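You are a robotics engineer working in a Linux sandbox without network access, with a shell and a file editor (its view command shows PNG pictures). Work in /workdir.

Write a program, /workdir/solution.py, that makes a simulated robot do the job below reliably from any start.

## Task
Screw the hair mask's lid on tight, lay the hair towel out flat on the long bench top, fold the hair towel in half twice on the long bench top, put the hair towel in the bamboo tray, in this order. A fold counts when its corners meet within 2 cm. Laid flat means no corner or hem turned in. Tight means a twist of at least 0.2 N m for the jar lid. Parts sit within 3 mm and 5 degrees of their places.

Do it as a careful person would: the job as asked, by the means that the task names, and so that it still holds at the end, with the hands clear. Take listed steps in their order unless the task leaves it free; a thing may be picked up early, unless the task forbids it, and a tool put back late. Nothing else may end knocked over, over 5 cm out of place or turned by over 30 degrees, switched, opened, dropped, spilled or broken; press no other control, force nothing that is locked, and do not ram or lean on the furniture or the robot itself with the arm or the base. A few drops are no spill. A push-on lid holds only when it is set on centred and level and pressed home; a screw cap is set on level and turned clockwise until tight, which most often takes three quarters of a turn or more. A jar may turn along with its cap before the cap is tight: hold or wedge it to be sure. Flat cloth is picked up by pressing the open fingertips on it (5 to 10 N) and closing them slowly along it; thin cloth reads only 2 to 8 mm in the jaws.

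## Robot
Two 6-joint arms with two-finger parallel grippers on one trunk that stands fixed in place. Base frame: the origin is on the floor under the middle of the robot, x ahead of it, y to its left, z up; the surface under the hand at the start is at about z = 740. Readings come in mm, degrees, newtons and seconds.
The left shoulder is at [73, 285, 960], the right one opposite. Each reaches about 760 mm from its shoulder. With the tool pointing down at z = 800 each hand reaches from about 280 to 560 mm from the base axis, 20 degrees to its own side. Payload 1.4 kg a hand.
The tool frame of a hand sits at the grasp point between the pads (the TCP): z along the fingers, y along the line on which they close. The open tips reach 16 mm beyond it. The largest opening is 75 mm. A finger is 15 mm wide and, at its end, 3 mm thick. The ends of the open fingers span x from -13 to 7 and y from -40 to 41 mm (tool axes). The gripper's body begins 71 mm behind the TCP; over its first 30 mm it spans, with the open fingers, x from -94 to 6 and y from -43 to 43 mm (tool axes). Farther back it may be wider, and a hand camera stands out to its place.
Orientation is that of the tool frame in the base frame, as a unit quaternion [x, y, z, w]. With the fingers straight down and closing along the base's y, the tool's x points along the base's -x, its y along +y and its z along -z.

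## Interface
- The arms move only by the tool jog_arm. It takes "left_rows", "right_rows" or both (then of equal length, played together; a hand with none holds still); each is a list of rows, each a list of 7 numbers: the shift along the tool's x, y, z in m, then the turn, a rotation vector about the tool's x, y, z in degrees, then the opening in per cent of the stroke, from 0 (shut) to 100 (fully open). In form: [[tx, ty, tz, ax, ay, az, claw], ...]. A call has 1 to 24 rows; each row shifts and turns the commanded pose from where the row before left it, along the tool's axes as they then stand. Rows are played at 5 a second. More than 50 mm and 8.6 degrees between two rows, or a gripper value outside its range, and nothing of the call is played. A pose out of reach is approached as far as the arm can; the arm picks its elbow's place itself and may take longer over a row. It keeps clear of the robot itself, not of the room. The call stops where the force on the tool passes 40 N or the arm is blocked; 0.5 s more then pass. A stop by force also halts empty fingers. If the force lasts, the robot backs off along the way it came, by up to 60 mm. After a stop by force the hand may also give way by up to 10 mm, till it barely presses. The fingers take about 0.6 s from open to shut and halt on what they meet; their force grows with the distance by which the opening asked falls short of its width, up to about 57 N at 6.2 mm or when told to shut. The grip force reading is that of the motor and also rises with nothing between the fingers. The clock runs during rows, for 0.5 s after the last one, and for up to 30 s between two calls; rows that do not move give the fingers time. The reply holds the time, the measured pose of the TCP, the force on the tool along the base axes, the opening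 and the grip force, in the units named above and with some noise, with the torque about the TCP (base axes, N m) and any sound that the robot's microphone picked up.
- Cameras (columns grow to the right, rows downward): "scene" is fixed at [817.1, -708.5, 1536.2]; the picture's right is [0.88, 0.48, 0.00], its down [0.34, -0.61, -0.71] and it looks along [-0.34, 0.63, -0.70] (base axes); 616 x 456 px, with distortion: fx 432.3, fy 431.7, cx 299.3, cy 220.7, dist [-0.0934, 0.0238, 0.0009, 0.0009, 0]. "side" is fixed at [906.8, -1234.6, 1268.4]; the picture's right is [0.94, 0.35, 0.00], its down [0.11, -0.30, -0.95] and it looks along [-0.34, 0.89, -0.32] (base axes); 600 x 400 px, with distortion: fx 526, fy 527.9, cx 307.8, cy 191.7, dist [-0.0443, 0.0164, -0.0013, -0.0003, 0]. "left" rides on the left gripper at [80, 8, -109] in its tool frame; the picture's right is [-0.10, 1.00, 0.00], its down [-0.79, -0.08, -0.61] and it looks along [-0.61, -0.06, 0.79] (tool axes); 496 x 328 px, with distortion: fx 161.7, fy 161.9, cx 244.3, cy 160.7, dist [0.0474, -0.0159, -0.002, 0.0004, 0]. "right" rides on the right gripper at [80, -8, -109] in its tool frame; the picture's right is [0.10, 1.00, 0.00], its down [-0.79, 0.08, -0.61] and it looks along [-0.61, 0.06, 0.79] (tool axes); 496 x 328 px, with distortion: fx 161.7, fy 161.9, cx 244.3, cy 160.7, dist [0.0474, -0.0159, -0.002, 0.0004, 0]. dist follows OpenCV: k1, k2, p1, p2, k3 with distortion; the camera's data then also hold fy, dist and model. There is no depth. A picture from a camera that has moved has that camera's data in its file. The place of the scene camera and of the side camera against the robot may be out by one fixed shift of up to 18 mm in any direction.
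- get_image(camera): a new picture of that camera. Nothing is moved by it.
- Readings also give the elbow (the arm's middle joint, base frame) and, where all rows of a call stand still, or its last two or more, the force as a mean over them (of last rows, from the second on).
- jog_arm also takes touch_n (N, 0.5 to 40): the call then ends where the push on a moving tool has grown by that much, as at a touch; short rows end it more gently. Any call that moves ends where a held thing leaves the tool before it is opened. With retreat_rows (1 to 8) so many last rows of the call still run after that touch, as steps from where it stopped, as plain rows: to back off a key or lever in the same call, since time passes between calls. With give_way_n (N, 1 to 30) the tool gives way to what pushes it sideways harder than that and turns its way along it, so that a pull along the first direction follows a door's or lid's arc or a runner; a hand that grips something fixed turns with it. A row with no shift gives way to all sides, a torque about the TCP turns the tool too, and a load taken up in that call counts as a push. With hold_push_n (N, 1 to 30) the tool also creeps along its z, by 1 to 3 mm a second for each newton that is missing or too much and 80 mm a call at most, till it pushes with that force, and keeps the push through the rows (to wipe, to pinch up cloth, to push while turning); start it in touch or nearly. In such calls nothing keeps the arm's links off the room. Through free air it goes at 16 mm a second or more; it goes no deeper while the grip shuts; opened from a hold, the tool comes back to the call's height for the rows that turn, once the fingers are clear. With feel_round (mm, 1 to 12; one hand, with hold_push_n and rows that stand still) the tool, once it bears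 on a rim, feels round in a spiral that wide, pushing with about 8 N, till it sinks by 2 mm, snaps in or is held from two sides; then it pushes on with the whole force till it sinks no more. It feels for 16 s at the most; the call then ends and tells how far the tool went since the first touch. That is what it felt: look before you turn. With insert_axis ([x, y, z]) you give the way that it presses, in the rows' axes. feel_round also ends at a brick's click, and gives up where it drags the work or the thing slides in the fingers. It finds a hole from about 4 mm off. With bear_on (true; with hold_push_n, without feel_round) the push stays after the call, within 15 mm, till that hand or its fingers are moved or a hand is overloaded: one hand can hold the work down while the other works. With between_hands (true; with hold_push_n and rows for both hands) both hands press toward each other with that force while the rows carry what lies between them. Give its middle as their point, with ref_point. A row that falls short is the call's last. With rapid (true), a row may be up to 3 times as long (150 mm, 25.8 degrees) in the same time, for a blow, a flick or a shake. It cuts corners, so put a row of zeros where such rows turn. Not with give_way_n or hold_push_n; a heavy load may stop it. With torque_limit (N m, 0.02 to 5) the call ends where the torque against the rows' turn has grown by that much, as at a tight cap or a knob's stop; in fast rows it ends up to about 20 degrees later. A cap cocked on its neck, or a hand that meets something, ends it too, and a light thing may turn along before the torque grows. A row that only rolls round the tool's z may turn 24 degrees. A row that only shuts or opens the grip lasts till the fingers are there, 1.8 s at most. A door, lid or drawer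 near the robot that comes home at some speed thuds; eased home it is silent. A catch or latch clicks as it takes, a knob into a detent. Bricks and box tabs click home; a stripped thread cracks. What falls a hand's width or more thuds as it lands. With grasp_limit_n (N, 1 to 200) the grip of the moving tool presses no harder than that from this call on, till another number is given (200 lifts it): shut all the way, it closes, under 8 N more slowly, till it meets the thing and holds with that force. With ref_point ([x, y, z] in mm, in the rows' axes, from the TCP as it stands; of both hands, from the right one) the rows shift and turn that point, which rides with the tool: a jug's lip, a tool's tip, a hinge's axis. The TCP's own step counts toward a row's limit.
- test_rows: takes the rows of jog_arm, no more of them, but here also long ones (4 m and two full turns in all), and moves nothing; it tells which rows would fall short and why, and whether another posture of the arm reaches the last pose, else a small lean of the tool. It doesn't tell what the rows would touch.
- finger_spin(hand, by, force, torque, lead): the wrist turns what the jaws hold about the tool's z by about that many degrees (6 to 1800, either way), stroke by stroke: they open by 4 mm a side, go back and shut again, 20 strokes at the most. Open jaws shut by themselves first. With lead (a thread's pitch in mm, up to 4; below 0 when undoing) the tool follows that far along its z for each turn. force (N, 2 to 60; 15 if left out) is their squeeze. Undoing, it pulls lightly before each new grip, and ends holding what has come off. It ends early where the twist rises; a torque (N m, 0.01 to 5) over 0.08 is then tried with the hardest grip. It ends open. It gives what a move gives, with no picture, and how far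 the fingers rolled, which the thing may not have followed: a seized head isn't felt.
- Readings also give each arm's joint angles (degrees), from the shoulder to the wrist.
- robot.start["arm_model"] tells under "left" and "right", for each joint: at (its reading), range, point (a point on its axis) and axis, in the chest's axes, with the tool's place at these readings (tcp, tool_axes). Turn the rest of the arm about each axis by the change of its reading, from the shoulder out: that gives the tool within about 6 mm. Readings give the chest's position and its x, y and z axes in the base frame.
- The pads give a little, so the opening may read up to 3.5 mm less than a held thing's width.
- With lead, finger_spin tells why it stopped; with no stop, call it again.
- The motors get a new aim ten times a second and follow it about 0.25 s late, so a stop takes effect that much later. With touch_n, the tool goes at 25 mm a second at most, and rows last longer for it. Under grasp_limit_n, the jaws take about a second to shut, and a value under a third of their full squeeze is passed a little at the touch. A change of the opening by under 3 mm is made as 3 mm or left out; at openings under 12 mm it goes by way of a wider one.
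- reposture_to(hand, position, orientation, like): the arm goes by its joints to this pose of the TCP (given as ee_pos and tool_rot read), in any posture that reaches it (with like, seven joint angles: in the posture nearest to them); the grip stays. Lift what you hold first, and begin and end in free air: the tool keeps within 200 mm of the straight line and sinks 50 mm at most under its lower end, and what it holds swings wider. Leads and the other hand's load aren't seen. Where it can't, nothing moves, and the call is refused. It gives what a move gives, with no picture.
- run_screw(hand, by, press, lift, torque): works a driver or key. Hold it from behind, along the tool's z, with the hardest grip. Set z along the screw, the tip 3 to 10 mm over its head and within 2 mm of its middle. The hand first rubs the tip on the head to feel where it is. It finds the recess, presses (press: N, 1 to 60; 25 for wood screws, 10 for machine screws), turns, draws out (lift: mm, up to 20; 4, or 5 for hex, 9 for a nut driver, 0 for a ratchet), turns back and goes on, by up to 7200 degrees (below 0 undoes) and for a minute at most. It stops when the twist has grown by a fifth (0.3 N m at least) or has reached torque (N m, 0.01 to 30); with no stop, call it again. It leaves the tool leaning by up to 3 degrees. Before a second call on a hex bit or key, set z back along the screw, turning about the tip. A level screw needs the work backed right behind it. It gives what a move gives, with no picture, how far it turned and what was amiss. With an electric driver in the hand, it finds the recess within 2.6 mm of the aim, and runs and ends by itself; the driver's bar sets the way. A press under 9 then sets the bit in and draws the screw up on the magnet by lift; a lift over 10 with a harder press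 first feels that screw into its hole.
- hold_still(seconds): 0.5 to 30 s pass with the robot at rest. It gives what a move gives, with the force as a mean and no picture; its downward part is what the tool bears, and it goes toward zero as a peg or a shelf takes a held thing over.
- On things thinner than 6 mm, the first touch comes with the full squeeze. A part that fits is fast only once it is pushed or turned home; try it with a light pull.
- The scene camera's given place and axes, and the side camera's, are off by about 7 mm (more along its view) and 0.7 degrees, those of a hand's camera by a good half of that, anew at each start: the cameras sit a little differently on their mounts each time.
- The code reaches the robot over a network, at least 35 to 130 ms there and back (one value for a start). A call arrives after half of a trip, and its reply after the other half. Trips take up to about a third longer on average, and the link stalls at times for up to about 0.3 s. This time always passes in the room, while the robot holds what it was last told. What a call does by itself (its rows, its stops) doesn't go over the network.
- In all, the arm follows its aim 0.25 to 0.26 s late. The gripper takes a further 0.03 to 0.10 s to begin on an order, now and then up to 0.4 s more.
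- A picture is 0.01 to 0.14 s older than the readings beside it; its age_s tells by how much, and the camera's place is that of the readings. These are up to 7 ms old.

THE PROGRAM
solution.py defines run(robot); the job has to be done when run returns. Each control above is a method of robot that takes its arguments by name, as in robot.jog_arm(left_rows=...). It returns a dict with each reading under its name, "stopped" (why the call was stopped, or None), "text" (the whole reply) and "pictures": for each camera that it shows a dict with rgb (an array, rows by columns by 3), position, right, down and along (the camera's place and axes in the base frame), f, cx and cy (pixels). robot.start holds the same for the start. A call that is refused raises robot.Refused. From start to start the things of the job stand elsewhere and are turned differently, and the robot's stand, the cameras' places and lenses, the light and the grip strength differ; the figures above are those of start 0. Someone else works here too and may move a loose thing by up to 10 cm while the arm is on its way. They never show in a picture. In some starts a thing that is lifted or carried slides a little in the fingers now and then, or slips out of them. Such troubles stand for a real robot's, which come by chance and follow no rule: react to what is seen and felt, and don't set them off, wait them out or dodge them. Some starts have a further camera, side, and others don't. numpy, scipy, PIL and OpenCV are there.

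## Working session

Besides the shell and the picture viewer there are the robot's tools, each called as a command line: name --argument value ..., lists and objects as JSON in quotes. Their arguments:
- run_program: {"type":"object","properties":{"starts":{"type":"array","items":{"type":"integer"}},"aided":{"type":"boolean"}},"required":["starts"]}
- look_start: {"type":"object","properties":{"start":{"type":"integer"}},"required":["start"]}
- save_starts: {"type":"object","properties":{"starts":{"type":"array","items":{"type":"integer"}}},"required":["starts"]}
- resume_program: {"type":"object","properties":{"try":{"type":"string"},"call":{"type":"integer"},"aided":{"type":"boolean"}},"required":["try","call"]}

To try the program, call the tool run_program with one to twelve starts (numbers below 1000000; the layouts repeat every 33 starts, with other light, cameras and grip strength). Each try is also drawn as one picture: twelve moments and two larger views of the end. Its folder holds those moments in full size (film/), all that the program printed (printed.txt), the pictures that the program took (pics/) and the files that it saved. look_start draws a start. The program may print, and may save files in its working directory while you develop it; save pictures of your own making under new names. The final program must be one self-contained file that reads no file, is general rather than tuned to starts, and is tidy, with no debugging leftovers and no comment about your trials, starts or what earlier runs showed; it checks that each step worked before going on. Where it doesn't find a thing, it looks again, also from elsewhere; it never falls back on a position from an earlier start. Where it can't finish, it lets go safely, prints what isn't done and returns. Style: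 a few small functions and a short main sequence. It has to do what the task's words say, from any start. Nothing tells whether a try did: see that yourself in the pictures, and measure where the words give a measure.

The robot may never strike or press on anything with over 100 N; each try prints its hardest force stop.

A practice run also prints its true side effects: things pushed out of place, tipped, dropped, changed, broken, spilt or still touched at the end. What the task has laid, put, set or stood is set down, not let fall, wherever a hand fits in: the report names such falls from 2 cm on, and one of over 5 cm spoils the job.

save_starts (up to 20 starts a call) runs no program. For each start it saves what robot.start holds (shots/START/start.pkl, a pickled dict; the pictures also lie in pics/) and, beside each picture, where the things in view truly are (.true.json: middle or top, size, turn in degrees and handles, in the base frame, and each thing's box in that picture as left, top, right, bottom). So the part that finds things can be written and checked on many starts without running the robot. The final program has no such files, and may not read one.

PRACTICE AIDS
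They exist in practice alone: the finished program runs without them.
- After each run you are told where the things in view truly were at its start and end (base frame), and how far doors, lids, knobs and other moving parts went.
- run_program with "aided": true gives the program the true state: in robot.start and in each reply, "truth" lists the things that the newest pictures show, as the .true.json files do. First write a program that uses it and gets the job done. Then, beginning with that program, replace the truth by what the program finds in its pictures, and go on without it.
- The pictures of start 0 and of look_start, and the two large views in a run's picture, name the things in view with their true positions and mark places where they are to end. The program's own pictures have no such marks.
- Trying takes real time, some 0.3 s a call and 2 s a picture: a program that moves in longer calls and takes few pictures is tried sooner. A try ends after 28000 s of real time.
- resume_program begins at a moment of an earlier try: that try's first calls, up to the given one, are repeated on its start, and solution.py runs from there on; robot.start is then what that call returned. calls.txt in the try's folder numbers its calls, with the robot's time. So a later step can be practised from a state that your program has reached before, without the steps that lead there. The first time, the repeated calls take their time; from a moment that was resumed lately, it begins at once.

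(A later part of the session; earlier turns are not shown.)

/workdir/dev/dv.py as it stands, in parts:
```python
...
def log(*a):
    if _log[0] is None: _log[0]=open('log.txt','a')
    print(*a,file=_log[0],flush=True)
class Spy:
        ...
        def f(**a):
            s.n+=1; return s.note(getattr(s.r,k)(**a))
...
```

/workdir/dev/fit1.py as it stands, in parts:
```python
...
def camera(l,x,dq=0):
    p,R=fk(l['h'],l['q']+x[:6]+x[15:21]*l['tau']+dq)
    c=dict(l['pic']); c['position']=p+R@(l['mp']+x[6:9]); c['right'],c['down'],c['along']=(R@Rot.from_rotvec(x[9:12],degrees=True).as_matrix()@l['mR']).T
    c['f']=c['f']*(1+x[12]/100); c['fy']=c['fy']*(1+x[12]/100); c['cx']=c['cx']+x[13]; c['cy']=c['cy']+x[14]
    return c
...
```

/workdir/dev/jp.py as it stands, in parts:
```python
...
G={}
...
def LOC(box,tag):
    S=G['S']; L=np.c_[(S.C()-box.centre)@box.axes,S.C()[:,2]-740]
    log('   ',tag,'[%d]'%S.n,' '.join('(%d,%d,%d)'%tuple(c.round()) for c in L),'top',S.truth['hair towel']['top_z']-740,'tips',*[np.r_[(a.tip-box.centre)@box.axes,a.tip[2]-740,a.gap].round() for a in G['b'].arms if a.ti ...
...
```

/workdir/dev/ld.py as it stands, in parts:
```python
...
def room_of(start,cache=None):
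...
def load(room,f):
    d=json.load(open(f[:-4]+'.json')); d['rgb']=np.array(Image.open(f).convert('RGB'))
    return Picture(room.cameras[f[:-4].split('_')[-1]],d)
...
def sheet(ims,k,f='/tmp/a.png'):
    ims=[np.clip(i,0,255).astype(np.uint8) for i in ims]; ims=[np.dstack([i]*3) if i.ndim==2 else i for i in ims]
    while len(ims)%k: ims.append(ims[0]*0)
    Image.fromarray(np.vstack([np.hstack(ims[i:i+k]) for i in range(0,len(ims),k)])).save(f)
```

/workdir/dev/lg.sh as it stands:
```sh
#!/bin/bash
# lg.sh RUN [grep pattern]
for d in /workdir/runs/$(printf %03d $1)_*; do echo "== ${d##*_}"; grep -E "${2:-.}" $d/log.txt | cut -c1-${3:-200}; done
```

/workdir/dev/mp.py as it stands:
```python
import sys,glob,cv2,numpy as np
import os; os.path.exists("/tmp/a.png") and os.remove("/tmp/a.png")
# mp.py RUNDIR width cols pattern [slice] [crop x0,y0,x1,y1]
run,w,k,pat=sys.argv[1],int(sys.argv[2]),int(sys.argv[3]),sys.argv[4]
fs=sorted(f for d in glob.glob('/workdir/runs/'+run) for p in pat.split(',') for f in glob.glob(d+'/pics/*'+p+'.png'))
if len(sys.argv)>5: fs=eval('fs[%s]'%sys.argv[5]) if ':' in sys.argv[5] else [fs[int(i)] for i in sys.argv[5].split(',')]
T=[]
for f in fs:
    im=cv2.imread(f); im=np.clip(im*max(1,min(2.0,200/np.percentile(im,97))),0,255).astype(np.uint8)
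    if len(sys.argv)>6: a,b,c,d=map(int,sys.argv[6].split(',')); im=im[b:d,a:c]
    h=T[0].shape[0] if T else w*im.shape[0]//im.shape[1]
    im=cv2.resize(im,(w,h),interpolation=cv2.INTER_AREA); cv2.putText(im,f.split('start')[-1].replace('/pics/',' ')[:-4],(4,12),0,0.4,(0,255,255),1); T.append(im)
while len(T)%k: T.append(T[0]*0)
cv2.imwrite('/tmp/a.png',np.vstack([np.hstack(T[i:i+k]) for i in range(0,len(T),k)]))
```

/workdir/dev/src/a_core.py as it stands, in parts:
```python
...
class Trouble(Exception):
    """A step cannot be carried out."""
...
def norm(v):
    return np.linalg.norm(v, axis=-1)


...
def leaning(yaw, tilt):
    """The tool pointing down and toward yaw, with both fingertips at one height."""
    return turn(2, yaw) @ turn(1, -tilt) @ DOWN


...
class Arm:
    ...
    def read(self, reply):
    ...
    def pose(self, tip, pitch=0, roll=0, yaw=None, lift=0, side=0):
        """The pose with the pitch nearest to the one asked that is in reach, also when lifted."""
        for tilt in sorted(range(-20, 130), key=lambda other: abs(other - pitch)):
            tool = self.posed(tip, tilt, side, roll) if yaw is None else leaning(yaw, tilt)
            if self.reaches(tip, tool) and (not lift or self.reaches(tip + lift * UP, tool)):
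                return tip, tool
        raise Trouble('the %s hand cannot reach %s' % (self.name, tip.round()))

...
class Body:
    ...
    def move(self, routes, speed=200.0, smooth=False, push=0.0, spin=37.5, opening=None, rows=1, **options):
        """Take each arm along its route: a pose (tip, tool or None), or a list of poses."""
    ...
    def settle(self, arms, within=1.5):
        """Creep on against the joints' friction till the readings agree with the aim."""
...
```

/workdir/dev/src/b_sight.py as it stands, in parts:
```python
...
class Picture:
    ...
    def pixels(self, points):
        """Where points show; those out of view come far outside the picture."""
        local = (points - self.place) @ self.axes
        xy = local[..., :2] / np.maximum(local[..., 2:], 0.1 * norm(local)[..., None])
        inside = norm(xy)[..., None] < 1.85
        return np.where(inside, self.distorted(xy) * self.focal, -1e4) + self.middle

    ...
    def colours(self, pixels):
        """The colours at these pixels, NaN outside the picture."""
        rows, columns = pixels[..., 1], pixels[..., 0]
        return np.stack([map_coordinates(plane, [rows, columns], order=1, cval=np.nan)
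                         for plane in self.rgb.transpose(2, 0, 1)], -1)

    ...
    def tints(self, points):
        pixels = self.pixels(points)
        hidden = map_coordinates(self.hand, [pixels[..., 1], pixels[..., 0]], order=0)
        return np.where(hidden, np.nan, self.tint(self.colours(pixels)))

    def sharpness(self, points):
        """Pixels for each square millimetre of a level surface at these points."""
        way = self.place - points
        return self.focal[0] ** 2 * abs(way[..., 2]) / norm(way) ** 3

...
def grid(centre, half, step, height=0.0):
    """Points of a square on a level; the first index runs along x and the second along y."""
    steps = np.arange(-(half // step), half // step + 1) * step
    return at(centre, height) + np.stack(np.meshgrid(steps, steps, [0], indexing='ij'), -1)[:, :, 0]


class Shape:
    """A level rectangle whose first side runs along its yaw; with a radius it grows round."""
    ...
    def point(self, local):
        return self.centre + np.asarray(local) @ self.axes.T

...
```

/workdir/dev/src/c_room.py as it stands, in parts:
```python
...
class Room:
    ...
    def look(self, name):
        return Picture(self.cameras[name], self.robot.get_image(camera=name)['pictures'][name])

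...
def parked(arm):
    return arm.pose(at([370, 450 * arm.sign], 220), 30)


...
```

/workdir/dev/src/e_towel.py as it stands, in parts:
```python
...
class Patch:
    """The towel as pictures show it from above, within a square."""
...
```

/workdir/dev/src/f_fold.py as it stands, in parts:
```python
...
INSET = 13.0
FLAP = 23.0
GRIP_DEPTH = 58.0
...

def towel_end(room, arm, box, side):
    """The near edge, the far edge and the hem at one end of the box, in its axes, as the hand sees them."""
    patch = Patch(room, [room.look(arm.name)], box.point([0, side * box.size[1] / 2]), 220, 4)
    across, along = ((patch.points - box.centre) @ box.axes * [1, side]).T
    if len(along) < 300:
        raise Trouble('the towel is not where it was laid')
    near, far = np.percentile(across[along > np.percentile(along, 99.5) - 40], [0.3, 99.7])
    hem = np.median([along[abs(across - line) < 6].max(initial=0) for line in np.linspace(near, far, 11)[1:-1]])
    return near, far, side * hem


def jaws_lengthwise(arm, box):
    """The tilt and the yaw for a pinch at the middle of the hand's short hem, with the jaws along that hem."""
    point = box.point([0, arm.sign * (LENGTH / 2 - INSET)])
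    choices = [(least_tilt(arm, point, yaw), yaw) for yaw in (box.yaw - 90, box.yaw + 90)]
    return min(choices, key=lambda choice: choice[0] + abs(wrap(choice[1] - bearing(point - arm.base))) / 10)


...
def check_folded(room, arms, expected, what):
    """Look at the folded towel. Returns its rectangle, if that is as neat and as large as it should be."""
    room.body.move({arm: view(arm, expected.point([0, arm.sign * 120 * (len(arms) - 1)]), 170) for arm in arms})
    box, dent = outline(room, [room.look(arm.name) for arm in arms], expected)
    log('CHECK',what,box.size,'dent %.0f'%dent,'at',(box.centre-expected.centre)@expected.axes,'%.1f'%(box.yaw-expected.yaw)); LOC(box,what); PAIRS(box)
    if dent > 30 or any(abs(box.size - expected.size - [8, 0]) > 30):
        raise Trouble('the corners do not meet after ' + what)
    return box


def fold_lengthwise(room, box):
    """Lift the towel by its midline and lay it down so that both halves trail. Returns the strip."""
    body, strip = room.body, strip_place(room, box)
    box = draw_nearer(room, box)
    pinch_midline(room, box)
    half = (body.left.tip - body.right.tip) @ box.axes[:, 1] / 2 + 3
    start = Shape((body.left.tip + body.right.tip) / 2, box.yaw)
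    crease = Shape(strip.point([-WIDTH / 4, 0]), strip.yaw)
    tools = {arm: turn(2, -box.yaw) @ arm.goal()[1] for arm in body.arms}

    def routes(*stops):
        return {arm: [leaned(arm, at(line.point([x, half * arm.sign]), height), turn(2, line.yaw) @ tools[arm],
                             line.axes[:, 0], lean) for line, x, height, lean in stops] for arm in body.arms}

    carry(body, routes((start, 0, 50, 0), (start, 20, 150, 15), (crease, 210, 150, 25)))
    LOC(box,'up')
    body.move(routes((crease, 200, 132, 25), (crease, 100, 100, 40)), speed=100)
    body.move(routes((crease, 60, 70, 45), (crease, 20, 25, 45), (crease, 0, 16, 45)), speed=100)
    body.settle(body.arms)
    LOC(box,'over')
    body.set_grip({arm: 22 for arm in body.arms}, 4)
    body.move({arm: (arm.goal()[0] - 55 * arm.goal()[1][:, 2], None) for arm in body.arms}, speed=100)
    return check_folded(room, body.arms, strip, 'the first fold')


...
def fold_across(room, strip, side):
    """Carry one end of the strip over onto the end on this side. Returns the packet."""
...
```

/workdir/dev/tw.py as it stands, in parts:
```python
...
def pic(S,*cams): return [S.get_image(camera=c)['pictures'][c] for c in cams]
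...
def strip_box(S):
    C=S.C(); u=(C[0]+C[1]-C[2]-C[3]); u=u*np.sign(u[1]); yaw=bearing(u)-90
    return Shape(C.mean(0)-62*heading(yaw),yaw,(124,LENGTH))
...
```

```bash
cd /workdir; dev/lg.sh 45 'hover|touch|^  pinched|the first fold \[[0-9]+\]|draw|    up.*\] \[' 150 | sed 's/the first fold/F1/; s/excess/ex/; s/ hem -\?[0-9]*//' | awk '/^==/{print; next} /hover/{printf "H%s %s ", substr($2,1,1), $6; next} /touch/{printf "T%s %s ", substr($2,1,1), $6; next} /pinched/{printf "P%s %s g%s | ", substr($2,1,1), $6, $8; next} {print ""; print $0}' | grep -v '^$' | cut -c1-260
```

```text
== start13
draw nearer 5
drawn [141 t224 r791] towel (366,35,3) (618,107,3) (712,-319,5) (457,-372,3) 0.99 top 11.0
Hl 1.3 Hr -5.0 Tl 10.1 Tr 12.2 Pl 1.8 g3.5 | Pr 8.6 g5.6 | Hr -1.6 Tr 5.6 Pr 1.3 g6.3 | 
    up [173] (113,213,26) (121,211,29) (135,-220,32) (86,-212,21) top 154.0 tips [102. 201. 142.   3.] [ 102. -202.  142.    4.]
    F1 [184] (57,216,5) (62,211,8) (53,-222,11) (49,-221,3) top 21.0 tips [ -7. 137. 168.  22.] [   2. -123.  167.   22.]
== start15
Hl 4.6 Hr 6.3 Tl 8.2 Tr 11.9 Pl 3.5 g3.1 | Pr 7.9 g3.6 | Hr 9.1 Tr 5.2 Pr 3.3 g3.8 | 
    up [180] (139,195,28) (147,190,30) (62,-237,29) (60,-234,23) top 155.0 tips [131. 183. 145.   3.] [  55. -229.  140.    4.]
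    F1 [191] (55,207,4) (61,203,9) (53,-230,12) (45,-228,3) top 25.0 tips [ -2. 114. 167.  22.] [   9. -132.  167.   22.]
Hl 2.4 Hr 5.1 Tl 8.6 Tr 13.1 Pl 1.4 g3.6 | Pr 11.4 g0.0 | Hr 4.2 Tr -2.6 Pr -0.0 g4.8 | 
    up [315] (158,181,30) (137,185,27) (49,-242,21) (61,-244,23) top 156.0 tips [130. 170. 142.   4.] [  56. -237.  142.    5.]
    F1 [326] (67,209,9) (59,207,3) (48,-227,3) (52,-227,9) top 20.0 tips [  4. 115. 167.  22.] [  13. -130.  168.   22.]
== start16
Hl 9.1 Hr 4.7 Tl 2.3 Tr 12.4 Pl 0.1 g3.5 | Pr 8.4 g3.5 | Hr 8.6 Tr 25.7 Pr 25.4 g3.5 | Hr 12.6 Tr -30.1 Pr -35.0 g3.9 | Hr 21.5 Tr 11.3 Pr 10.5 g4.3 | 
    up [299] (3,-225,16) (95,-233,3) (163,185,35) (148,182,31) top 160.0 tips [143. 166. 147.   4.] [  58. -226.  109.    4.]
    F1 [310] (49,-222,3) (67,-220,10) (68,213,8) (61,209,3) top 18.0 tips [  4. 132. 167.  22.] [   0. -113.  132.   22.]
Hl 6.8 Hr 11.4 Tl 12.3 Tr 11.7 Pl 9.0 g5.9 | Pr 9.5 g3.9 | Hl 6.9 Hr 17.7 Tl 2.5 Tr 6.1 Pl 1.6 g3.5 | Pr 7.6 g3.9 | 
    up [499] (35,-245,11) (44,-246,13) (162,173,32) (155,173,32) top 160.0 tips [139. 165. 145.   4.] [  37. -235.  133.    4.]
    F1 [510] (58,-224,3) (66,-221,12) (66,212,7) (57,211,3) top 18.0 tips [  2. 125. 171.  22.] [  22. -127.  161.   22.]
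== start23
Hl 7.0 Hr 9.2 Tl 6.1 Tr 13.6 Pl 3.0 g3.4 | Pr 7.7 g3.8 | Hr 10.9 Tr 7.0 Pr 4.1 g3.8 | 
    up [398] (120,201,41) (103,198,38) (81,-233,38) (100,-232,43) top 169.0 tips [114. 191. 155.   3.] [  79. -218.  156.    4.]
    F1 [409] (67,209,8) (59,206,3) (58,-229,6) (58,-226,13) top 19.0 tips [ 18. 111. 177.  22.] [  24. -131.  177.   22.]
== start24
Hl -5.5 Hr -0.9 Tl 4.5 Tr 18.0 Pl 3.0 g5.0 | Pr 16.0 g6.4 | Hr 0.6 Tr -4.1 Pr -0.6 g5.6 | 
    up [202] (154,170,29) (158,168,32) (50,-253,24) (30,-243,19) top 159.0 tips [135. 158. 150.   5.] [  29. -230.  142.    5.]
    F1 [211] (59,214,4) (62,212,9) (69,-224,11) (64,-222,3) top 17.0 tips [ -4. 128. 170.  22.] [  30. -129.  170.   22.]
== start28
Hl 5.0 Hr 2.9 Tl 9.9 Tr 15.9 Pl 9.3 g5.2 | Pr 11.4 g4.8 | Hl 3.8 Hr 0.4 Tl -0.0 Tr 3.4 Pl 5.0 g3.0 | Pr 6.2 g5.2 | 
    up [131] (99,219,28) (111,215,29) (122,-217,33) (104,-217,32) top 161.0 tips [ 95. 204. 148.   3.] [  97. -204.  148.    5.]
    F1 [142] (54,208,3) (59,208,8) (62,-227,11) (51,-225,5) top 22.0 tips [ -3. 118. 170.  22.] [   7. -126.  171.   22.]
Hl -1.9 Hr -1.4 Tl 16.3 Tr 12.3 Pl 9.3 g4.8 | Pr 7.7 g5.2 | Hl -3.1 Hr -0.6 Tl 7.1 Tr 1.8 Pl 5.5 g5.2 | Pr 4.1 g5.2 | 
    up [302] (106,202,28) (122,200,31) (90,-232,34) (62,-224,29) top 160.0 tips [103. 194. 147.   5.] [  69. -214.  147.    5.]
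    F1 [313] (53,208,5) (60,206,11) (61,-227,12) (57,-227,3) top 24.0 tips [  4. 113. 168.  22.] [  19. -127.  170.   22.]
== start32
== start5
Hl 2.2 Hr 5.4 Tl -0.1 Tr 17.6 Pl 3.3 g5.0 | Pr 24.6 g5.0 | Hr 12.5 Tr -85.7 Pr -2.3 g3.2 | 
    up [125] (116,193,29) (140,194,29) (55,-227,7) (11,-221,24) top 157.0 tips [121. 172. 148.   5.] [  50. -219.  143.    3.]
    F1 [136] (56,204,3) (62,211,8) (72,-222,7) (38,-233,3) top 25.0 tips [ -0. 109. 169.  22.] [  -0. -136.  167.   22.]
== start9
draw nearer 5
drawn [284 t410 r1438] towel (599,75,3) (347,0,5) (462,-403,3) (718,-345,3) 1.0 top 12.0
Hl 9.1 Hr 6.0 Tl 0.2 Tr 13.3 Pl -1.4 g4.9 | Pr 7.2 g5.5 | Hr 4.8 Tr 12.5 Pr 14.1 g4.4 | Hr 5.1 Tr -14.0 Pr -4.5 g5.6 | 
    up [329] (97,225,26) (86,224,23) (33,-204,31) (113,-196,45) top 156.0 tips [ 98. 203. 148.   5.] [  92. -180.  149.    5.]
    F1 [340] (49,217,8) (44,212,3) (32,-224,4) (38,-216,8) top 30.0 tips [ -7. 144. 168.  22.] [   0. -116.  174.   22.]
```

```bash
cd /workdir; cat > dev/t_strip.py <<'E'
from ld import *
import re
# t_strip.py RUN regex back : ortho views of the last pictures before the logged call
run=int(sys.argv[1]); ims=[]
for d in sorted(glob.glob('/workdir/runs/%03d_*'%run)):
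    st=int(d.split('start')[-1]); room=room_of(st)
    for m in re.finditer(sys.argv[2]+r' \[(\d+)\]',open(d+'/log.txt').read()):
        n=int(m.group(1)); fs=sorted(glob.glob(d+'/pics/*.png')); print(st,n,[f.split('/')[-1] for f in fs if abs(int(f.split('/')[-1][:3])-n)<3])
E
python dev/t_strip.py 45 'the first fold' | head -4; sed -n '180,186p' runs/045_start13/calls.txt | cut -c1-120; ls runs/045_start13/pics/*.png | sed 's/.*\///' | tr '\n' ' '
```

```text
13 184 ['184_left.png', '185_right.png']
15 191 ['191_left.png', '192_right.png']
15 326 ['325_left.png', '326_right.png']
16 310 ['311_right.png']
180 276.9 s jog_arm
181 278.1 s jog_arm
182 281.8 s jog_arm
183 281.9 s get_image
184 282.0 s get_image
185 285.1 s jog_arm
186 286.5 s jog_arm
000_left.png 000_right.png 000_scene.png 000_side.png 002_left.png 003_right.png 005_left.png 006_right.png 009_left.png 010_right.png 014_left.png 015_right.png 018_left.png 019_right.png 021_left.png 022_right.png 024_left.png 025_right.png 027_scene.png 028_side.png 032_right.png 034_right.png 046_left.png 053_right.png 065_left.png 068_left.png 087_left.png 088_right.png 090_left.png 091_right.png 094_left.png 095_right.png 097_left.png 098_right.png 119_left.png 120_right.png 122_left.png 123_right.png 126_left.png 127_right.png 129_left.png 130_right.png 149_left.png 150_right.png 152_left.png 153_right.png 155_left.png 156_right.png 170_left.png 171_right.png 178_left.png 179_right.png 184_left.png 185_right.png 190_right.png 198_right.png 202_right.png 214_left.png 215_right.png 218_right.png 230_right.png 232_right.png 242_right.png 244_left.png 246_left.png 256_left.png 258_left.png 262_left.png 271_left.png 
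```

```bash
cd /workdir; cat >> dev/ld.py <<'E'
def shots(d):
    """call number -> picture file"""
    calls=[int(l.split()[0]) for l in open(d+'/calls.txt') if 'get_image' in l]
    fs=[f for f in sorted(glob.glob(d+'/pics/*.png'),key=lambda f:int(f.split('/')[-1].split('_')[0])) if not f.split('/')[-1].startswith('000')]
    return dict(zip(calls[-len(fs):],fs))
def before(d,n,k=1): return [f for c,f in shots(d).items() if c<=n][-k:]
def bright(im): return np.clip(im*max(1,min(2.0,200/np.percentile(im,97))),0,255).astype(np.uint8)
E
cat > dev/pl.py <<'E'
"""pl.py RUN[_startK] regex back width cols [slice] : the last pictures before each matching log line with a [call]"""
from ld import *
import re
ims=[]; k,w,cols=map(int,sys.argv[3:6])
for d in sorted(glob.glob('/workdir/runs/%s*'%sys.argv[1])):
    for m in re.finditer(sys.argv[2]+r' \[(\d+)',open(d+'/log.txt').read()):
        for f in before(d,int(m.group(1)),k):
            im=cv2.resize(bright(np.array(Image.open(f).convert('RGB'))),(w,w*2//3),interpolation=cv2.INTER_AREA)
            cv2.putText(im,'%s [%s] %s'%(d.split('start')[-1],m.group(1),f.split('/')[-1][:-4]),(4,12),0,0.4,(255,255,0),1); ims.append(im)
if len(sys.argv)>6: ims=eval('ims[%s]'%sys.argv[6])
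sheet(ims,cols)
E
python dev/pl.py 045 'the first fold' 2 390 4 :16
```

```text
(no output)
```

View /tmp/a.png

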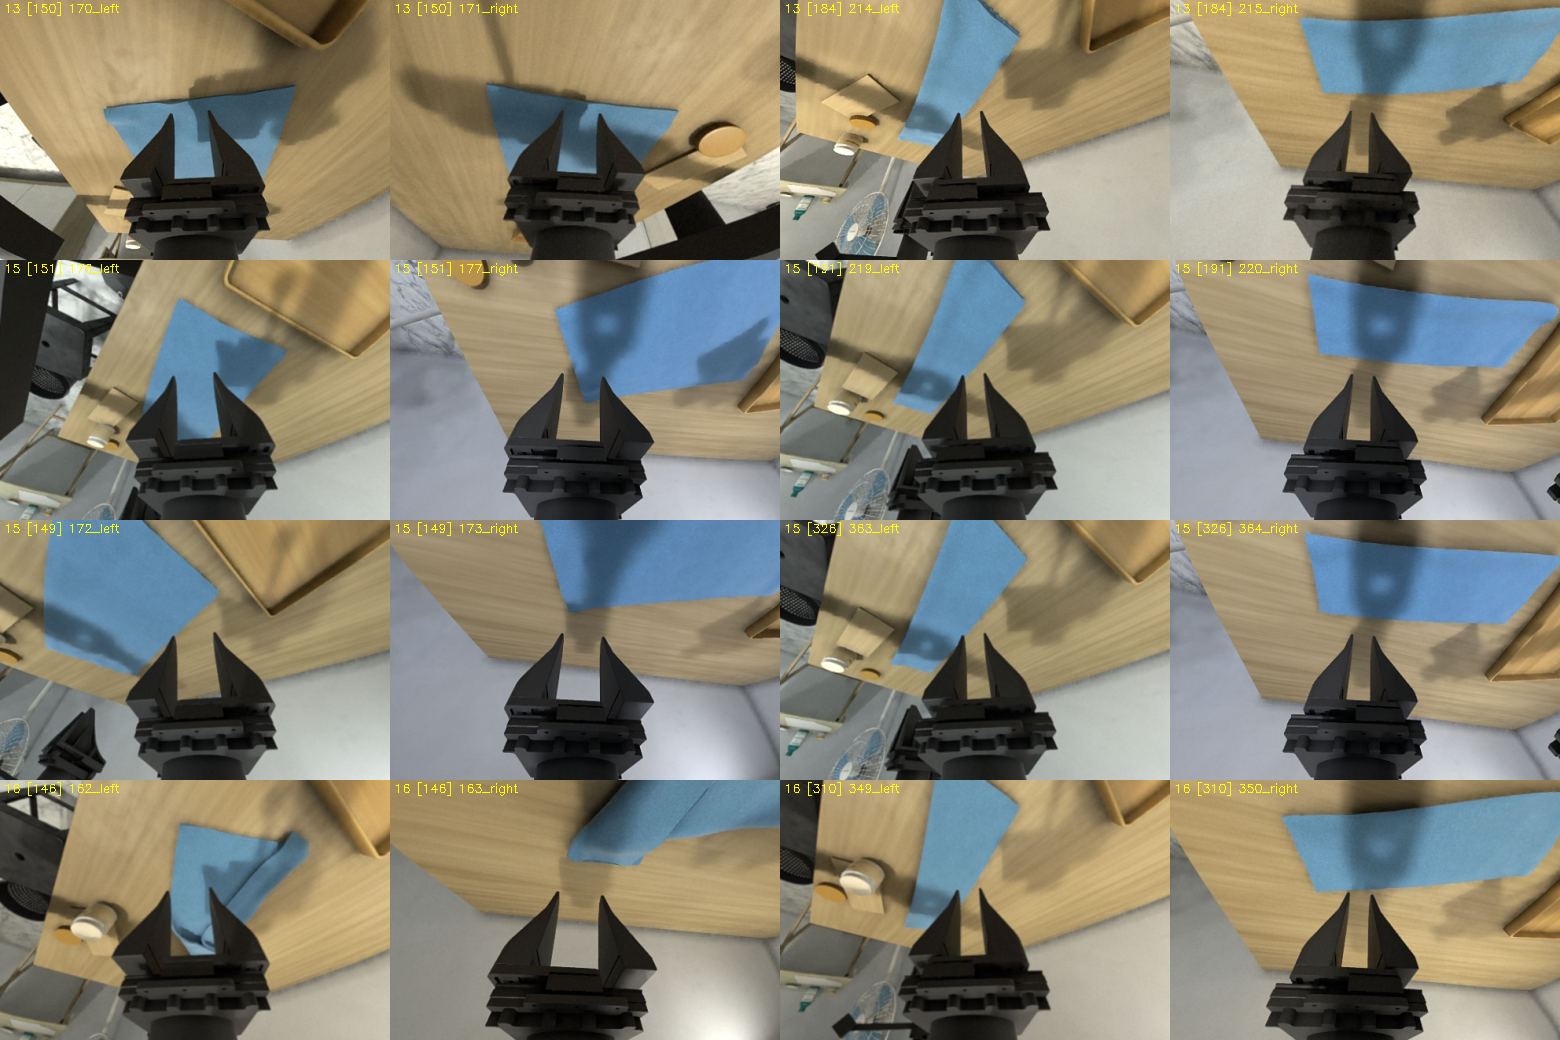

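```bash
cd /workdir; for s in 13 15 16 23 24 5; do echo "== $s"; awk '/^FOLD1/{p=1} /^FOLD2|TROUBLE/{p=0} p' runs/045_start$s/log.txt | grep -vE 'PAIRS|FOLD1|CHECK|second fold' | sed 's/ top [0-9.]* tips//; s/\. /  /g; s/  */ /g' | cut -c1-130; done
```

```text
== 13
 end right -72 66 hem -222
 down [193] (57,216,5) (62,211,8) (53,-222,11) (48,-221,3) [ 2 -209 4 60.]
 straddled [197] (61,202,5) (65,198,8) (49,-227,14) (36,-228,3) [ 4 -197 6 8.]
 dest -64 70 hem 210 inside 61 tilt 7
 up [200] (61,202,5) (65,198,8) (57,26,149) (29,12,134) [ 8 48 136 6.]
 over [205] (66,207,5) (70,203,9) (61,167,36) (17,154,26) [ 12 187 23 6.]
 risen [207] (66,204,3) (70,200,7) (67,230,6) (65,216,20) [ 7 188 77 50.]
== 15
 end right -70 69 hem -227
 down [334] (67,209,9) (59,207,3) (47,-226,3) (51,-227,9) [ 2 -214 4 60.]
 straddled [338] (67,194,9) (59,194,3) (42,-223,4) (45,-230,16) [ 6 -203 5 9.]
 dest -59 80 hem 203 inside 62 tilt 8
 up [341] (67,194,9) (59,194,3) (52,28,132) (54,25,147) [ 13 40 130 7.]
 over [346] (70,211,11) (61,211,3) (56,166,27) (59,164,41) [ 20 183 25 7.]
 risen [348] (69,206,8) (59,205,3) (59,209,22) (62,227,13) [ 16 178 69 50.]
== 16
 end right -71 70 hem -225
 down [519] (58,-224,4) (66,-221,12) (66,212,7) (57,211,3) [ 8 -212 -1 60.]
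 straddled [523] (48,-207,9) (56,-222,15) (68,197,8) (60,197,3) [ 7 -199 -1 7.]
 dest -67 71 hem 212 inside 62 tilt 0
 up [526] (50,32,136) (59,22,150) (68,197,8) (60,197,3) [ 13 43 130 7.]
 over [531] (47,175,27) (57,167,40) (70,203,8) (61,203,3) [ 7 188 19 7.]
 risen [533] (52,212,29) (64,231,10) (70,203,8) (61,203,3) [ 8 189 74 50.]
== 23
 end right -71 67 hem -227
 down [415] (67,209,8) (59,206,3) (58,-229,6) (58,-226,13) [ -4 -214 4 60.]
 straddled [419] (67,198,8) (59,197,3) (49,-234,3) (55,-233,12) [ 2 -201 5 8.]
 dest -67 72 hem 216 inside 65 tilt 16
 up [422] (67,198,8) (59,197,3) (64,6,136) (65,5,152) [ 10 37 140 8.]
 over [427] (65,204,8) (57,203,3) (66,158,29) (70,163,44) [ 8 193 26 8.]
 risen [429] (66,203,7) (58,202,3) (78,215,15) (79,228,3) [ 9 189 83 50.]
== 24
 end right -68 70 hem -226
 down [218] (59,214,4) (62,212,9) (68,-224,12) (64,-222,3) [ 11 -211 -0 60.]
 straddled [222] (62,205,4) (65,201,9) (53,-220,7) (55,-214,3) [ 9 -199 1 9.]
 dest -70 67 hem 216 inside 61 tilt 0
 up [225] (62,205,4) (65,201,9) (51,17,145) (32,5,126) [ 10 40 135 8.]
 over [229] (63,207,4) (66,203,9) (46,168,35) (24,157,33) [ 5 194 21 8.]
 risen [231] (65,201,3) (68,199,8) (58,223,9) (57,199,31) [ 6 195 80 50.]
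== 5
 end right -75 70 hem -228
 down [145] (56,204,3) (62,211,8) (71,-222,6) (38,-233,3) [ 1 -214 1 60.]
 straddled [149] (57,190,3) (64,196,9) (81,-223,19) (42,-214,3) [ 12 -201 3 6.]
 dest -77 62 hem 212 inside 58 tilt 13
 up [152] (57,190,3) (64,196,9) (84,37,156) (41,20,135) [ 10 41 135 6.]
 over [157] (56,193,3) (61,201,9) (79,201,44) (42,170,25) [ 5 190 23 6.]
 risen [159] (56,193,3) (61,201,8) (78,220,3) (46,217,21) [ 6 189 85 50.]
```

```bash
cd /workdir; python - <<'E'
import re
p='dev/pl.py'; s=open(p).read(); s=s.replace("r' \\[(\\d+)'","r' \\[(\\d+)(?:\\]| t)'"); open(p,'w').write(s)
E
python dev/pl.py 045 '(?:the second fold|way to the tray)' 1 520 3
```

```text
(no output)
```

View /tmp/a.png

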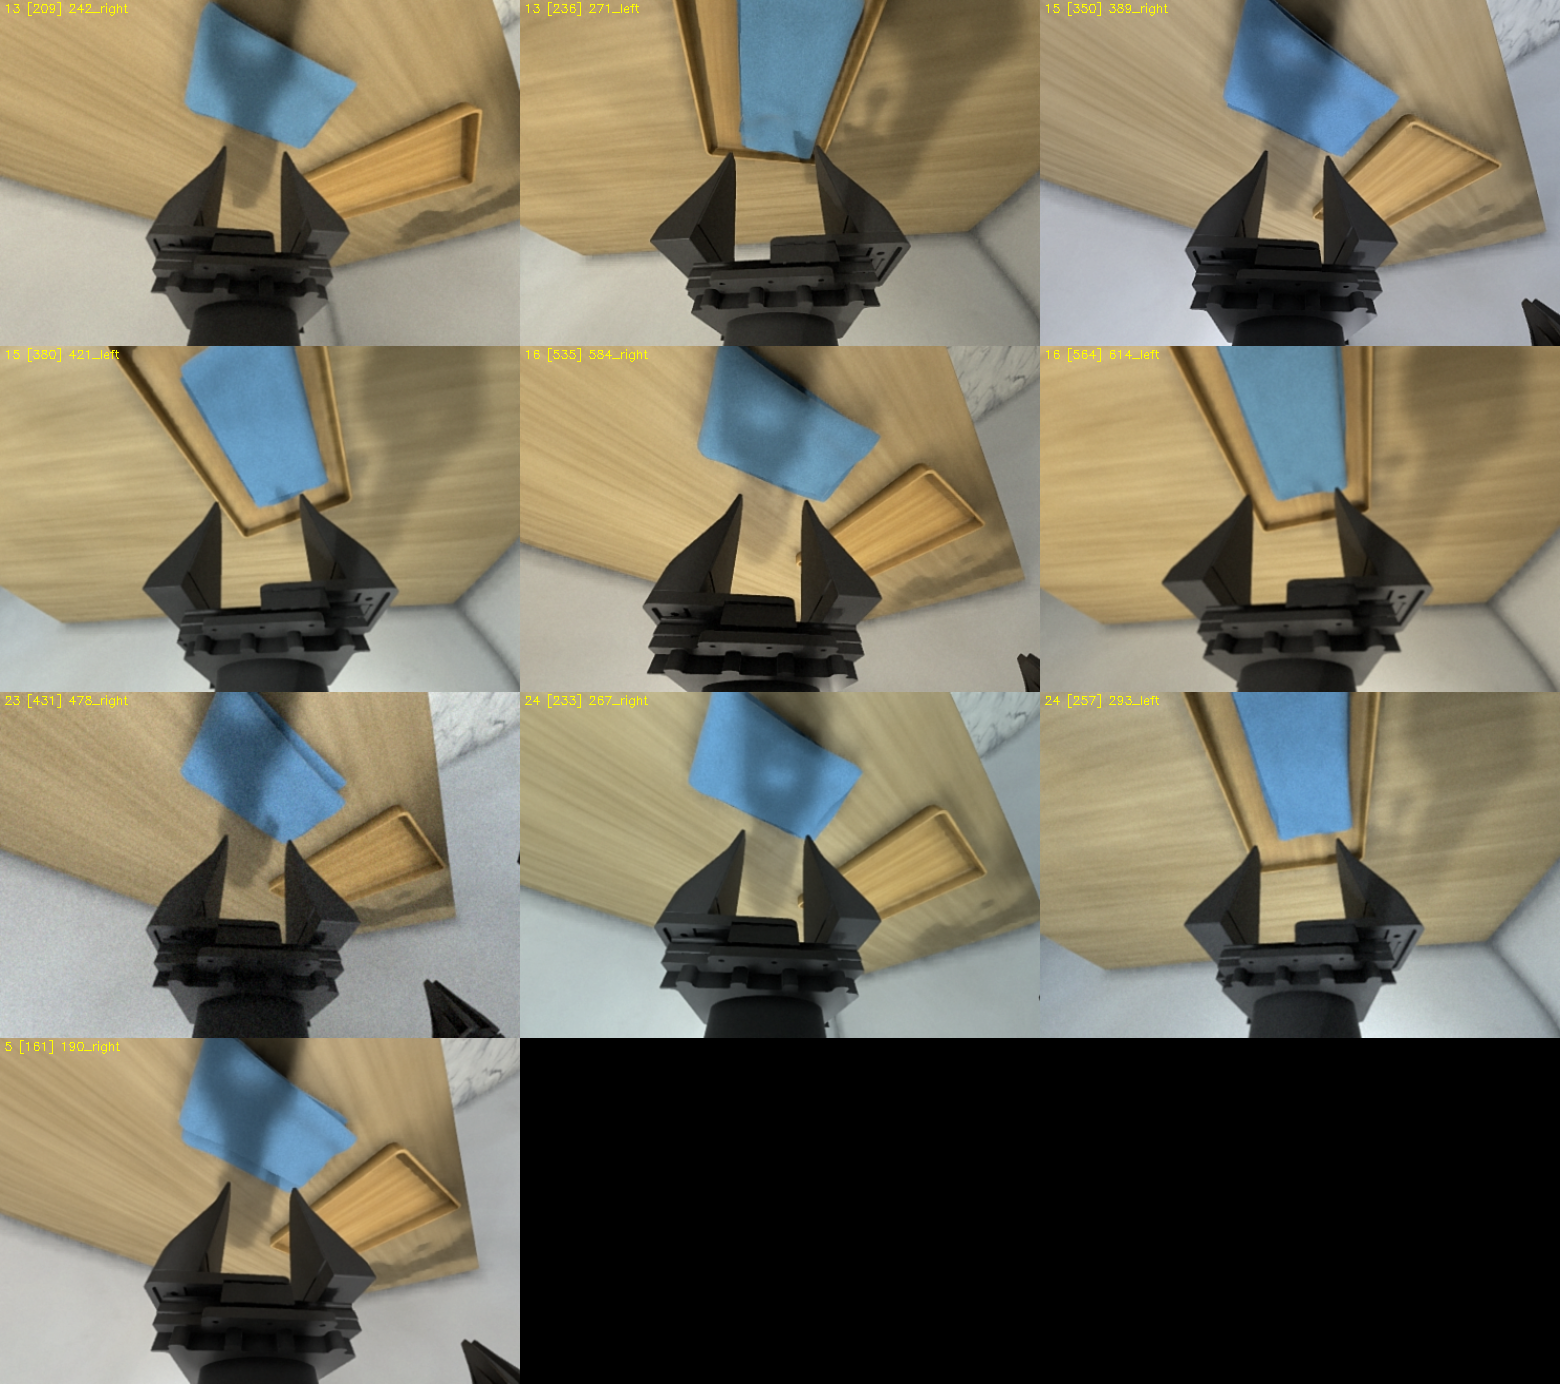

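```bash
cd /workdir; python - <<'E'
p='dev/src/f_fold.py'; s=open(p).read()
a=s.index('def towel_end'); b=s.index('def jaws_lengthwise')
s=s[:a]+'''def towel_end(room, arm, box, side):
    """The near edge, the far edge and the hem at one end of the box, in its axes, as the hand sees them."""
    folded = box.size[0] < 0.75 * WIDTH
    patch = Patch(room, [room.look(arm.name)], box.point([0, side * box.size[1] / 2]), 220, 8 if folded else 4)
    across, along = ((patch.points - box.centre) @ box.axes * [1, side]).T
    if len(along) < 300:
        raise Trouble('the towel is not where it was laid')
    near, far = np.percentile(across[along > np.percentile(along, 99.5) - 40], [0.3, 99.7])
    lines = np.linspace(far - 50 if folded else near, far, 11)[1:-1]
    return near, far, side * np.median([along[abs(across - line) < 3].max(initial=0) for line in lines])


'''+s[b:]
s=s.replace("FLAP = 23.0","FLAP = 36.0")
s=s.replace("expected.point([0, arm.sign * 120 * (len(arms) - 1)]), 170)","expected.point([0, arm.sign * 170 * (len(arms) - 1)]), 220)")
open(p,'w').write(s)
E
cat >> dev/tw.py <<'E'
def low_look(S,room,box,tag):
    """left hand looks at the open end from low down"""
    b=room.body; a=b.left; a.grip=75
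    b.move({b.right:parked(b.right),a:a.pose(at(box.point([30,150]),90),20,yaw=box.yaw-90)})
    b.move({a:a.pose(at(box.point([30,140]),25),42,yaw=box.yaw-90)}); pic(S,'left'); LOC(box,tag)
    b.move({a:a.pose(at(box.point([30,150]),90),20,yaw=box.yaw-90)})
E
cat > solution.py <<'E'
import sys; sys.path.insert(0,'/workdir/dev')
from tw import *
@guard
def run(S,room,b):
    G['b']=b; box=strip_box(S); box=Shape(box.centre,box.yaw,(131,436)); LOC(box,'start')
    p=fold_across(room,box,1); low_look(S,room,p,'low')
    a=b.left; a.grip=0; T=leaning(p.yaw,0)
    b.move({a:[(at(p.point([45,0]),70),T),(at(p.point([45,0]),35),T)]}); b.settle([a])
    b.move({a:(at(p.point([45,0]),12),T)},speed=25,push=1.5); LOC(p,'touch')
    b.move({a:(at(p.point([50,100]),12),T)},speed=60,push=1.5); LOC(p,'wiped'); pic(S,'left')
    b.move({a:(at(p.point([50,100]),70),T)}); LOC(p,'up'); low_look(S,room,p,'low')
E
```

```text
(no output)
```

resume_program --try "runs/039_start13" --call 114 --aided true

```text
start 13: the program ran to its end; ended at 207 s after 33 calls; force stops 0; side effects: none; picture: runs/046_start13/film.png
truly, at the start (base frame, mm): hair mask jar middle [363.0, -487.0, 768.0], turned 156.0 degrees; jar lid middle [368.0, -353.0, 753.0], turned -7.0 degrees; hair towel middle [632.0, -355.0, 760.0], its own corners [[559.0, -262.0, 743.0], [686.0, -261.0, 743.0], [757.0, -326.0, 752.0], [597.0, -461.0, 750.0]], 28% lying open; long bench top top [635.0, 135.0, 740.0], turned -90.0 degrees; towel basket top [472.0, 290.0, 745.0], turned -104.0 degrees; jar board middle [343.0, -277.0, 744.0], turned -111.0 degrees; bamboo tray middle [472.0, 290.0, 755.0], turned -104.0 degrees
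truly, at the end (base frame, mm): hair mask jar middle [363.0, -487.0, 768.0], turned 156.0 degrees; jar lid middle [368.0, -354.0, 753.0], turned -7.0 degrees; hair towel middle [470.0, -34.0, 752.0], its own corners [[514.0, 83.0, 743.0], [499.0, 77.0, 749.0], [502.0, 84.0, 755.0], [497.0, 74.0, 761.0]], 27% lying open; long bench top top [635.0, 135.0, 740.0], turned -90.0 degrees; towel basket top [472.0, 290.0, 745.0], turned -104.0 degrees; bamboo tray middle [472.0, 290.0, 755.0], turned -104.0 degrees; jar board middle [343.0, -277.0, 744.0], turned -111.0 degrees
```

```bash
cd /workdir; dev/lg.sh 46 . 170 | sed 's/\. /  /g; s/  */ /g'; python dev/mp.py '046_start13' 780 2 left -3:
```

```text
== start13
 start [4] (70,219,3) (54,214,9) (65,-215,9) (59,-218,5) top 22.0 tips [ 1 -9 123 21.]
 end right -61 73 hem -217
 down [13] (70,219,3) (54,214,9) (65,-215,9) (58,-218,5) top 22.0 tips [ 5 -204 5 60.]
 straddled [17] (72,206,3) (56,201,9) (61,-217,24) (50,-221,6) top 28.0 tips [ 10 -190 6 8.]
 dest -62 70 hem 207 inside 64 tilt 10
 up [20] (72,206,3) (56,201,9) (69,35,154) (57,25,139) top 157.0 tips [ 14 54 133 8.]
 over [25] (77,209,3) (61,205,9) (62,156,42) (52,145,29) top 57.0 tips [ 8 171 24 8.]
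 risen [27] (76,202,3) (60,199,9) (64,206,15) (57,197,21) top 38.0 tips [ 8 169 77 50.]
CHECK the second fold [144.1 230.4] dent 12 at [5.7 2.1] 0.6
 the second fold [29] (66,101,3) (50,99,9) (55,105,15) (48,96,21) top 38.0 tips
 PAIRS 01 17 23 13 | 03 26 12 10 | all 26 open 0.27
 low [32] (66,101,3) (50,99,9) (55,105,15) (48,96,21) top 38.0 tips [ 31 139 30 75.]
ERROR try: job(*boot(robot)) File "solution.py", line 8, in run File "/workdir/dev/src/a_core.py", line 281, in move dv.Trouble: the left hand cannot reach [517 -20 810
```

View /tmp/a.png

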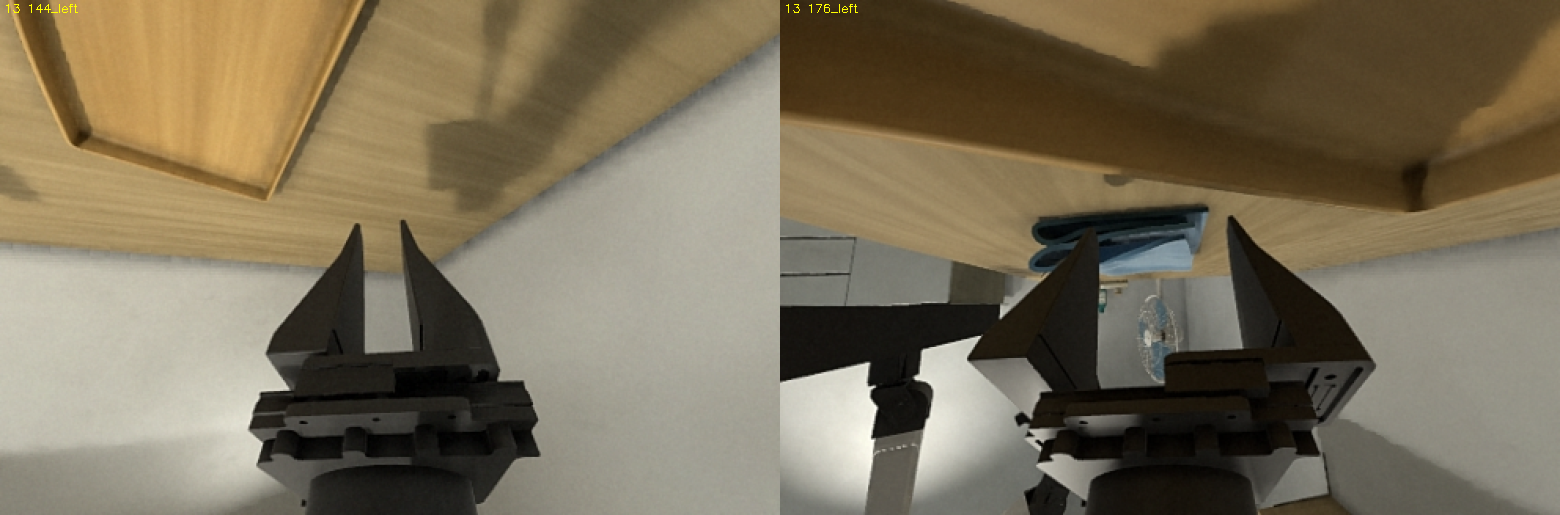

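```bash
cd /workdir; cat > dev/t_sheets.py <<'E'
from ld import *
import re
run=int(sys.argv[1]); lim=float(sys.argv[2]); ims=[]
for d in sorted(glob.glob('/workdir/runs/%03d_*'%run)):
    st=int(d.split('start')[-1]); room=room_of(st)
    for m in re.finditer(r'sheet (\w+) \[ *(\S+) +(\S+) *\] (\S+) \[ *(\S+) +(\S+) *\] dent (\d+) blunt (\w+)\n +\[(\d+) .*towel (.*\)) (\S+) top (\S+)',open(d+'/log.txt').read()):
        ok,x,y,yaw,w,l,dent,blunt,n,C,op,top=m.groups()
        if int(dent)>lim: continue
        C=np.array(eval('['+C.replace(') (','),(')+']')); e=[norm(C[i]-C[j]) for i,j in((0,1),(2,3),(0,3),(1,2),(0,2),(1,3))]
        print(st,n,ok,w,l,'dent',dent,'blunt',blunt,'| open',op,'top',top,'z',C[:,2],'edges',np.round(e).astype(int))
        if ok=='True': continue
        P=[load(room,f) for f in before(d,int(n),4)]; box=Shape([float(x),float(y)],float(yaw))
        g=box.point(grid([0,0],260,2)[40:-40,:,:2])+[0,0,5]
        W=np.array([p.sharpness(g)**3*~np.isnan(p.tints(g)) for p in P]); im=(np.nan_to_num([p.colours(p.pixels(g))/p.camera.light*400 for p in P])*W[...,None]).sum(0)/(W.sum(0)[...,None]+1e-12)
        im=np.ascontiguousarray(bright(im)[::-1,::-1]); cv2.putText(im,'%d [%s] %s d%s b%s'%(st,n,op,dent,blunt),(2,10),0,0.4,(255,255,0),1); ims.append(im)
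sheet([cv2.resize(i,None,fx=1.2,fy=1.2) for i in ims],5)
E
export OMP_NUM_THREADS=1 OPENBLAS_NUM_THREADS=1; python dev/t_sheets.py 45 70
```

```text
13 101 False 276.3 415.8 dent 50 blunt 12 | open 0.88 top 21.0 z [ 3  3 19  9] edges [257 260 309 382 466 390]
13 128 True 280.3 432.2 dent 14 blunt 7 | open 1.0 top 11.0 z [4 3 5 3] edges [264 262 428 437 504 508]
15 104 False 288.5 443.1 dent 51 blunt 15 | open 0.97 top 27.0 z [3 3 3 3] edges [259 216 430 434 509 475]
15 130 False 294. 434. dent 42 blunt 9 | open 0.96 top 19.0 z [ 3  3 11  3] edges [262 214 423 435 502 477]
15 151 True 287.2 439.8 dent 19 blunt 7 | open 1.0 top 9.0 z [3 3 8 3] edges [255 260 437 429 499 508]
15 262 False 173.3 450.3 dent 61 blunt inf | open 0.44 top 34.0 z [ 7  7  3 15] edges [143  98 426 403 349 456]
15 287 True 286.3 437.5 dent 17 blunt 7 | open 1.0 top 9.0 z [3 9 3 3] edges [262 259 429 436 508 502]
16 237 True 280.3 445.4 dent 18 blunt 7 | open 1.0 top 6.0 z [4 5 3 3] edges [263 259 438 432 505 509]
16 412 False 287.1 432.3 dent 50 blunt 33 | open 0.96 top 26.0 z [3 7 7 3] edges [265 217 426 415 499 468]
16 440 False 277.7 435. dent 32 blunt 32 | open 1.0 top 20.0 z [3 7 3 3] edges [265 216 414 435 512 461]
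16 465 True 283.1 439.3 dent 15 blunt 7 | open 1.0 top 10.0 z [3 7 3 3] edges [260 262 437 431 506 507]
23 97 False 271. 435.1 dent 31 blunt 20 | open 0.99 top 32.0 z [ 4  3  9 12] edges [262 263 421 433 506 496]
23 121 False 296.6 426.9 dent 32 blunt 7 | open 0.99 top 9.0 z [3 3 9 3] edges [263 265 431 435 509 505]
23 145 False 277.5 437.4 dent 26 blunt 7 | open 0.98 top 20.0 z [3 3 8 3] edges [258 257 433 428 502 501]
23 166 False 282.9 427.1 dent 22 blunt 7 | open 1.0 top 11.0 z [3 3 4 4] edges [263 264 430 436 506 507]
23 190 False 276.3 438.5 dent 19 blunt 7 | open 1.0 top 9.0 z [3 3 5 3] edges [261 259 437 432 504 508]
23 278 False 182. 420.2 dent 48 blunt 18 | open 0.5 top 46.0 z [3 3 3 4] edges [114 138 397 380 400 339]
23 345 False 272.6 432.4 dent 26 blunt 10 | open 0.98 top 16.0 z [3 8 3 6] edges [253 264 438 421 501 501]
23 370 True 272.3 436.5 dent 18 blunt 8 | open 0.99 top 10.0 z [3 4 3 6] edges [257 256 431 436 507 501]
24 174 True 277.5 433.2 dent 12 blunt 7 | open 1.0 top 9.0 z [3 3 4 6] edges [265 264 435 437 510 511]
28 103 True 277.5 440.9 dent 10 blunt 7 | open 1.0 top 10.0 z [3 3 5 3] edges [262 263 435 437 511 506]
28 246 False 275.2 439.7 dent 40 blunt 9 | open 0.92 top 27.0 z [3 3 5 3] edges [161 265 437 425 502 451]
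28 270 True 276.3 439.6 dent 10 blunt 7 | open 1.0 top 9.0 z [3 6 6 3] edges [264 261 435 436 509 508]
32 108 False 287.2 440.7 dent 63 blunt 44 | open 0.97 top 21.0 z [ 3  3  6 11] edges [262 221 354 431 501 409]
32 134 False 252.4 445.6 dent 20 blunt 13 | open 0.88 top 16.0 z [ 4  3  3 15] edges [198 188 429 435 475 471]
32 160 False 241.2 435.7 dent 24 blunt 20 | open 0.84 top 27.0 z [ 3 11  3  3] edges [183 168 434 412 450 465]
32 184 False 279.4 441.9 dent 38 blunt 15 | open 0.96 top 26.0 z [3 3 3 3] edges [209 260 432 432 508 473]
32 212 False 275.8 438.9 dent 62 blunt 40 | open 0.93 top 32.0 z [3 3 4 3] edges [218 212 351 418 499 369]
32 326 False 314.4 451.2 dent 48 blunt 12 | open 0.94 top 26.0 z [6 3 3 4] edges [262 263 414 414 489 492]
32 349 False 287.1 433.9 dent 25 blunt 7 | open 1.0 top 7.0 z [5 3 5 3] edges [266 259 434 435 503 512]
32 374 False 279.5 438.7 dent 19 blunt 13 | open 0.97 top 25.0 z [3 3 6 3] edges [259 244 437 427 490 509]
32 399 False 284.2 436. dent 29 blunt 8 | open 0.97 top 11.0 z [3 3 7 6] edges [262 259 419 435 500 501]
32 424 False 280.8 440.3 dent 35 blunt 30 | open 0.98 top 27.0 z [4 4 6 3] edges [259 252 411 425 494 486]
5 97 True 278.2 432.9 dent 15 blunt 6 | open 0.99 top 17.0 z [ 4  3 13  6] edges [264 256 436 426 498 508]
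9 269 True 281.9 439.3 dent 17 blunt 9 | open 0.99 top 10.0 z [3 3 3 3] edges [257 259 422 437 498 504]
```

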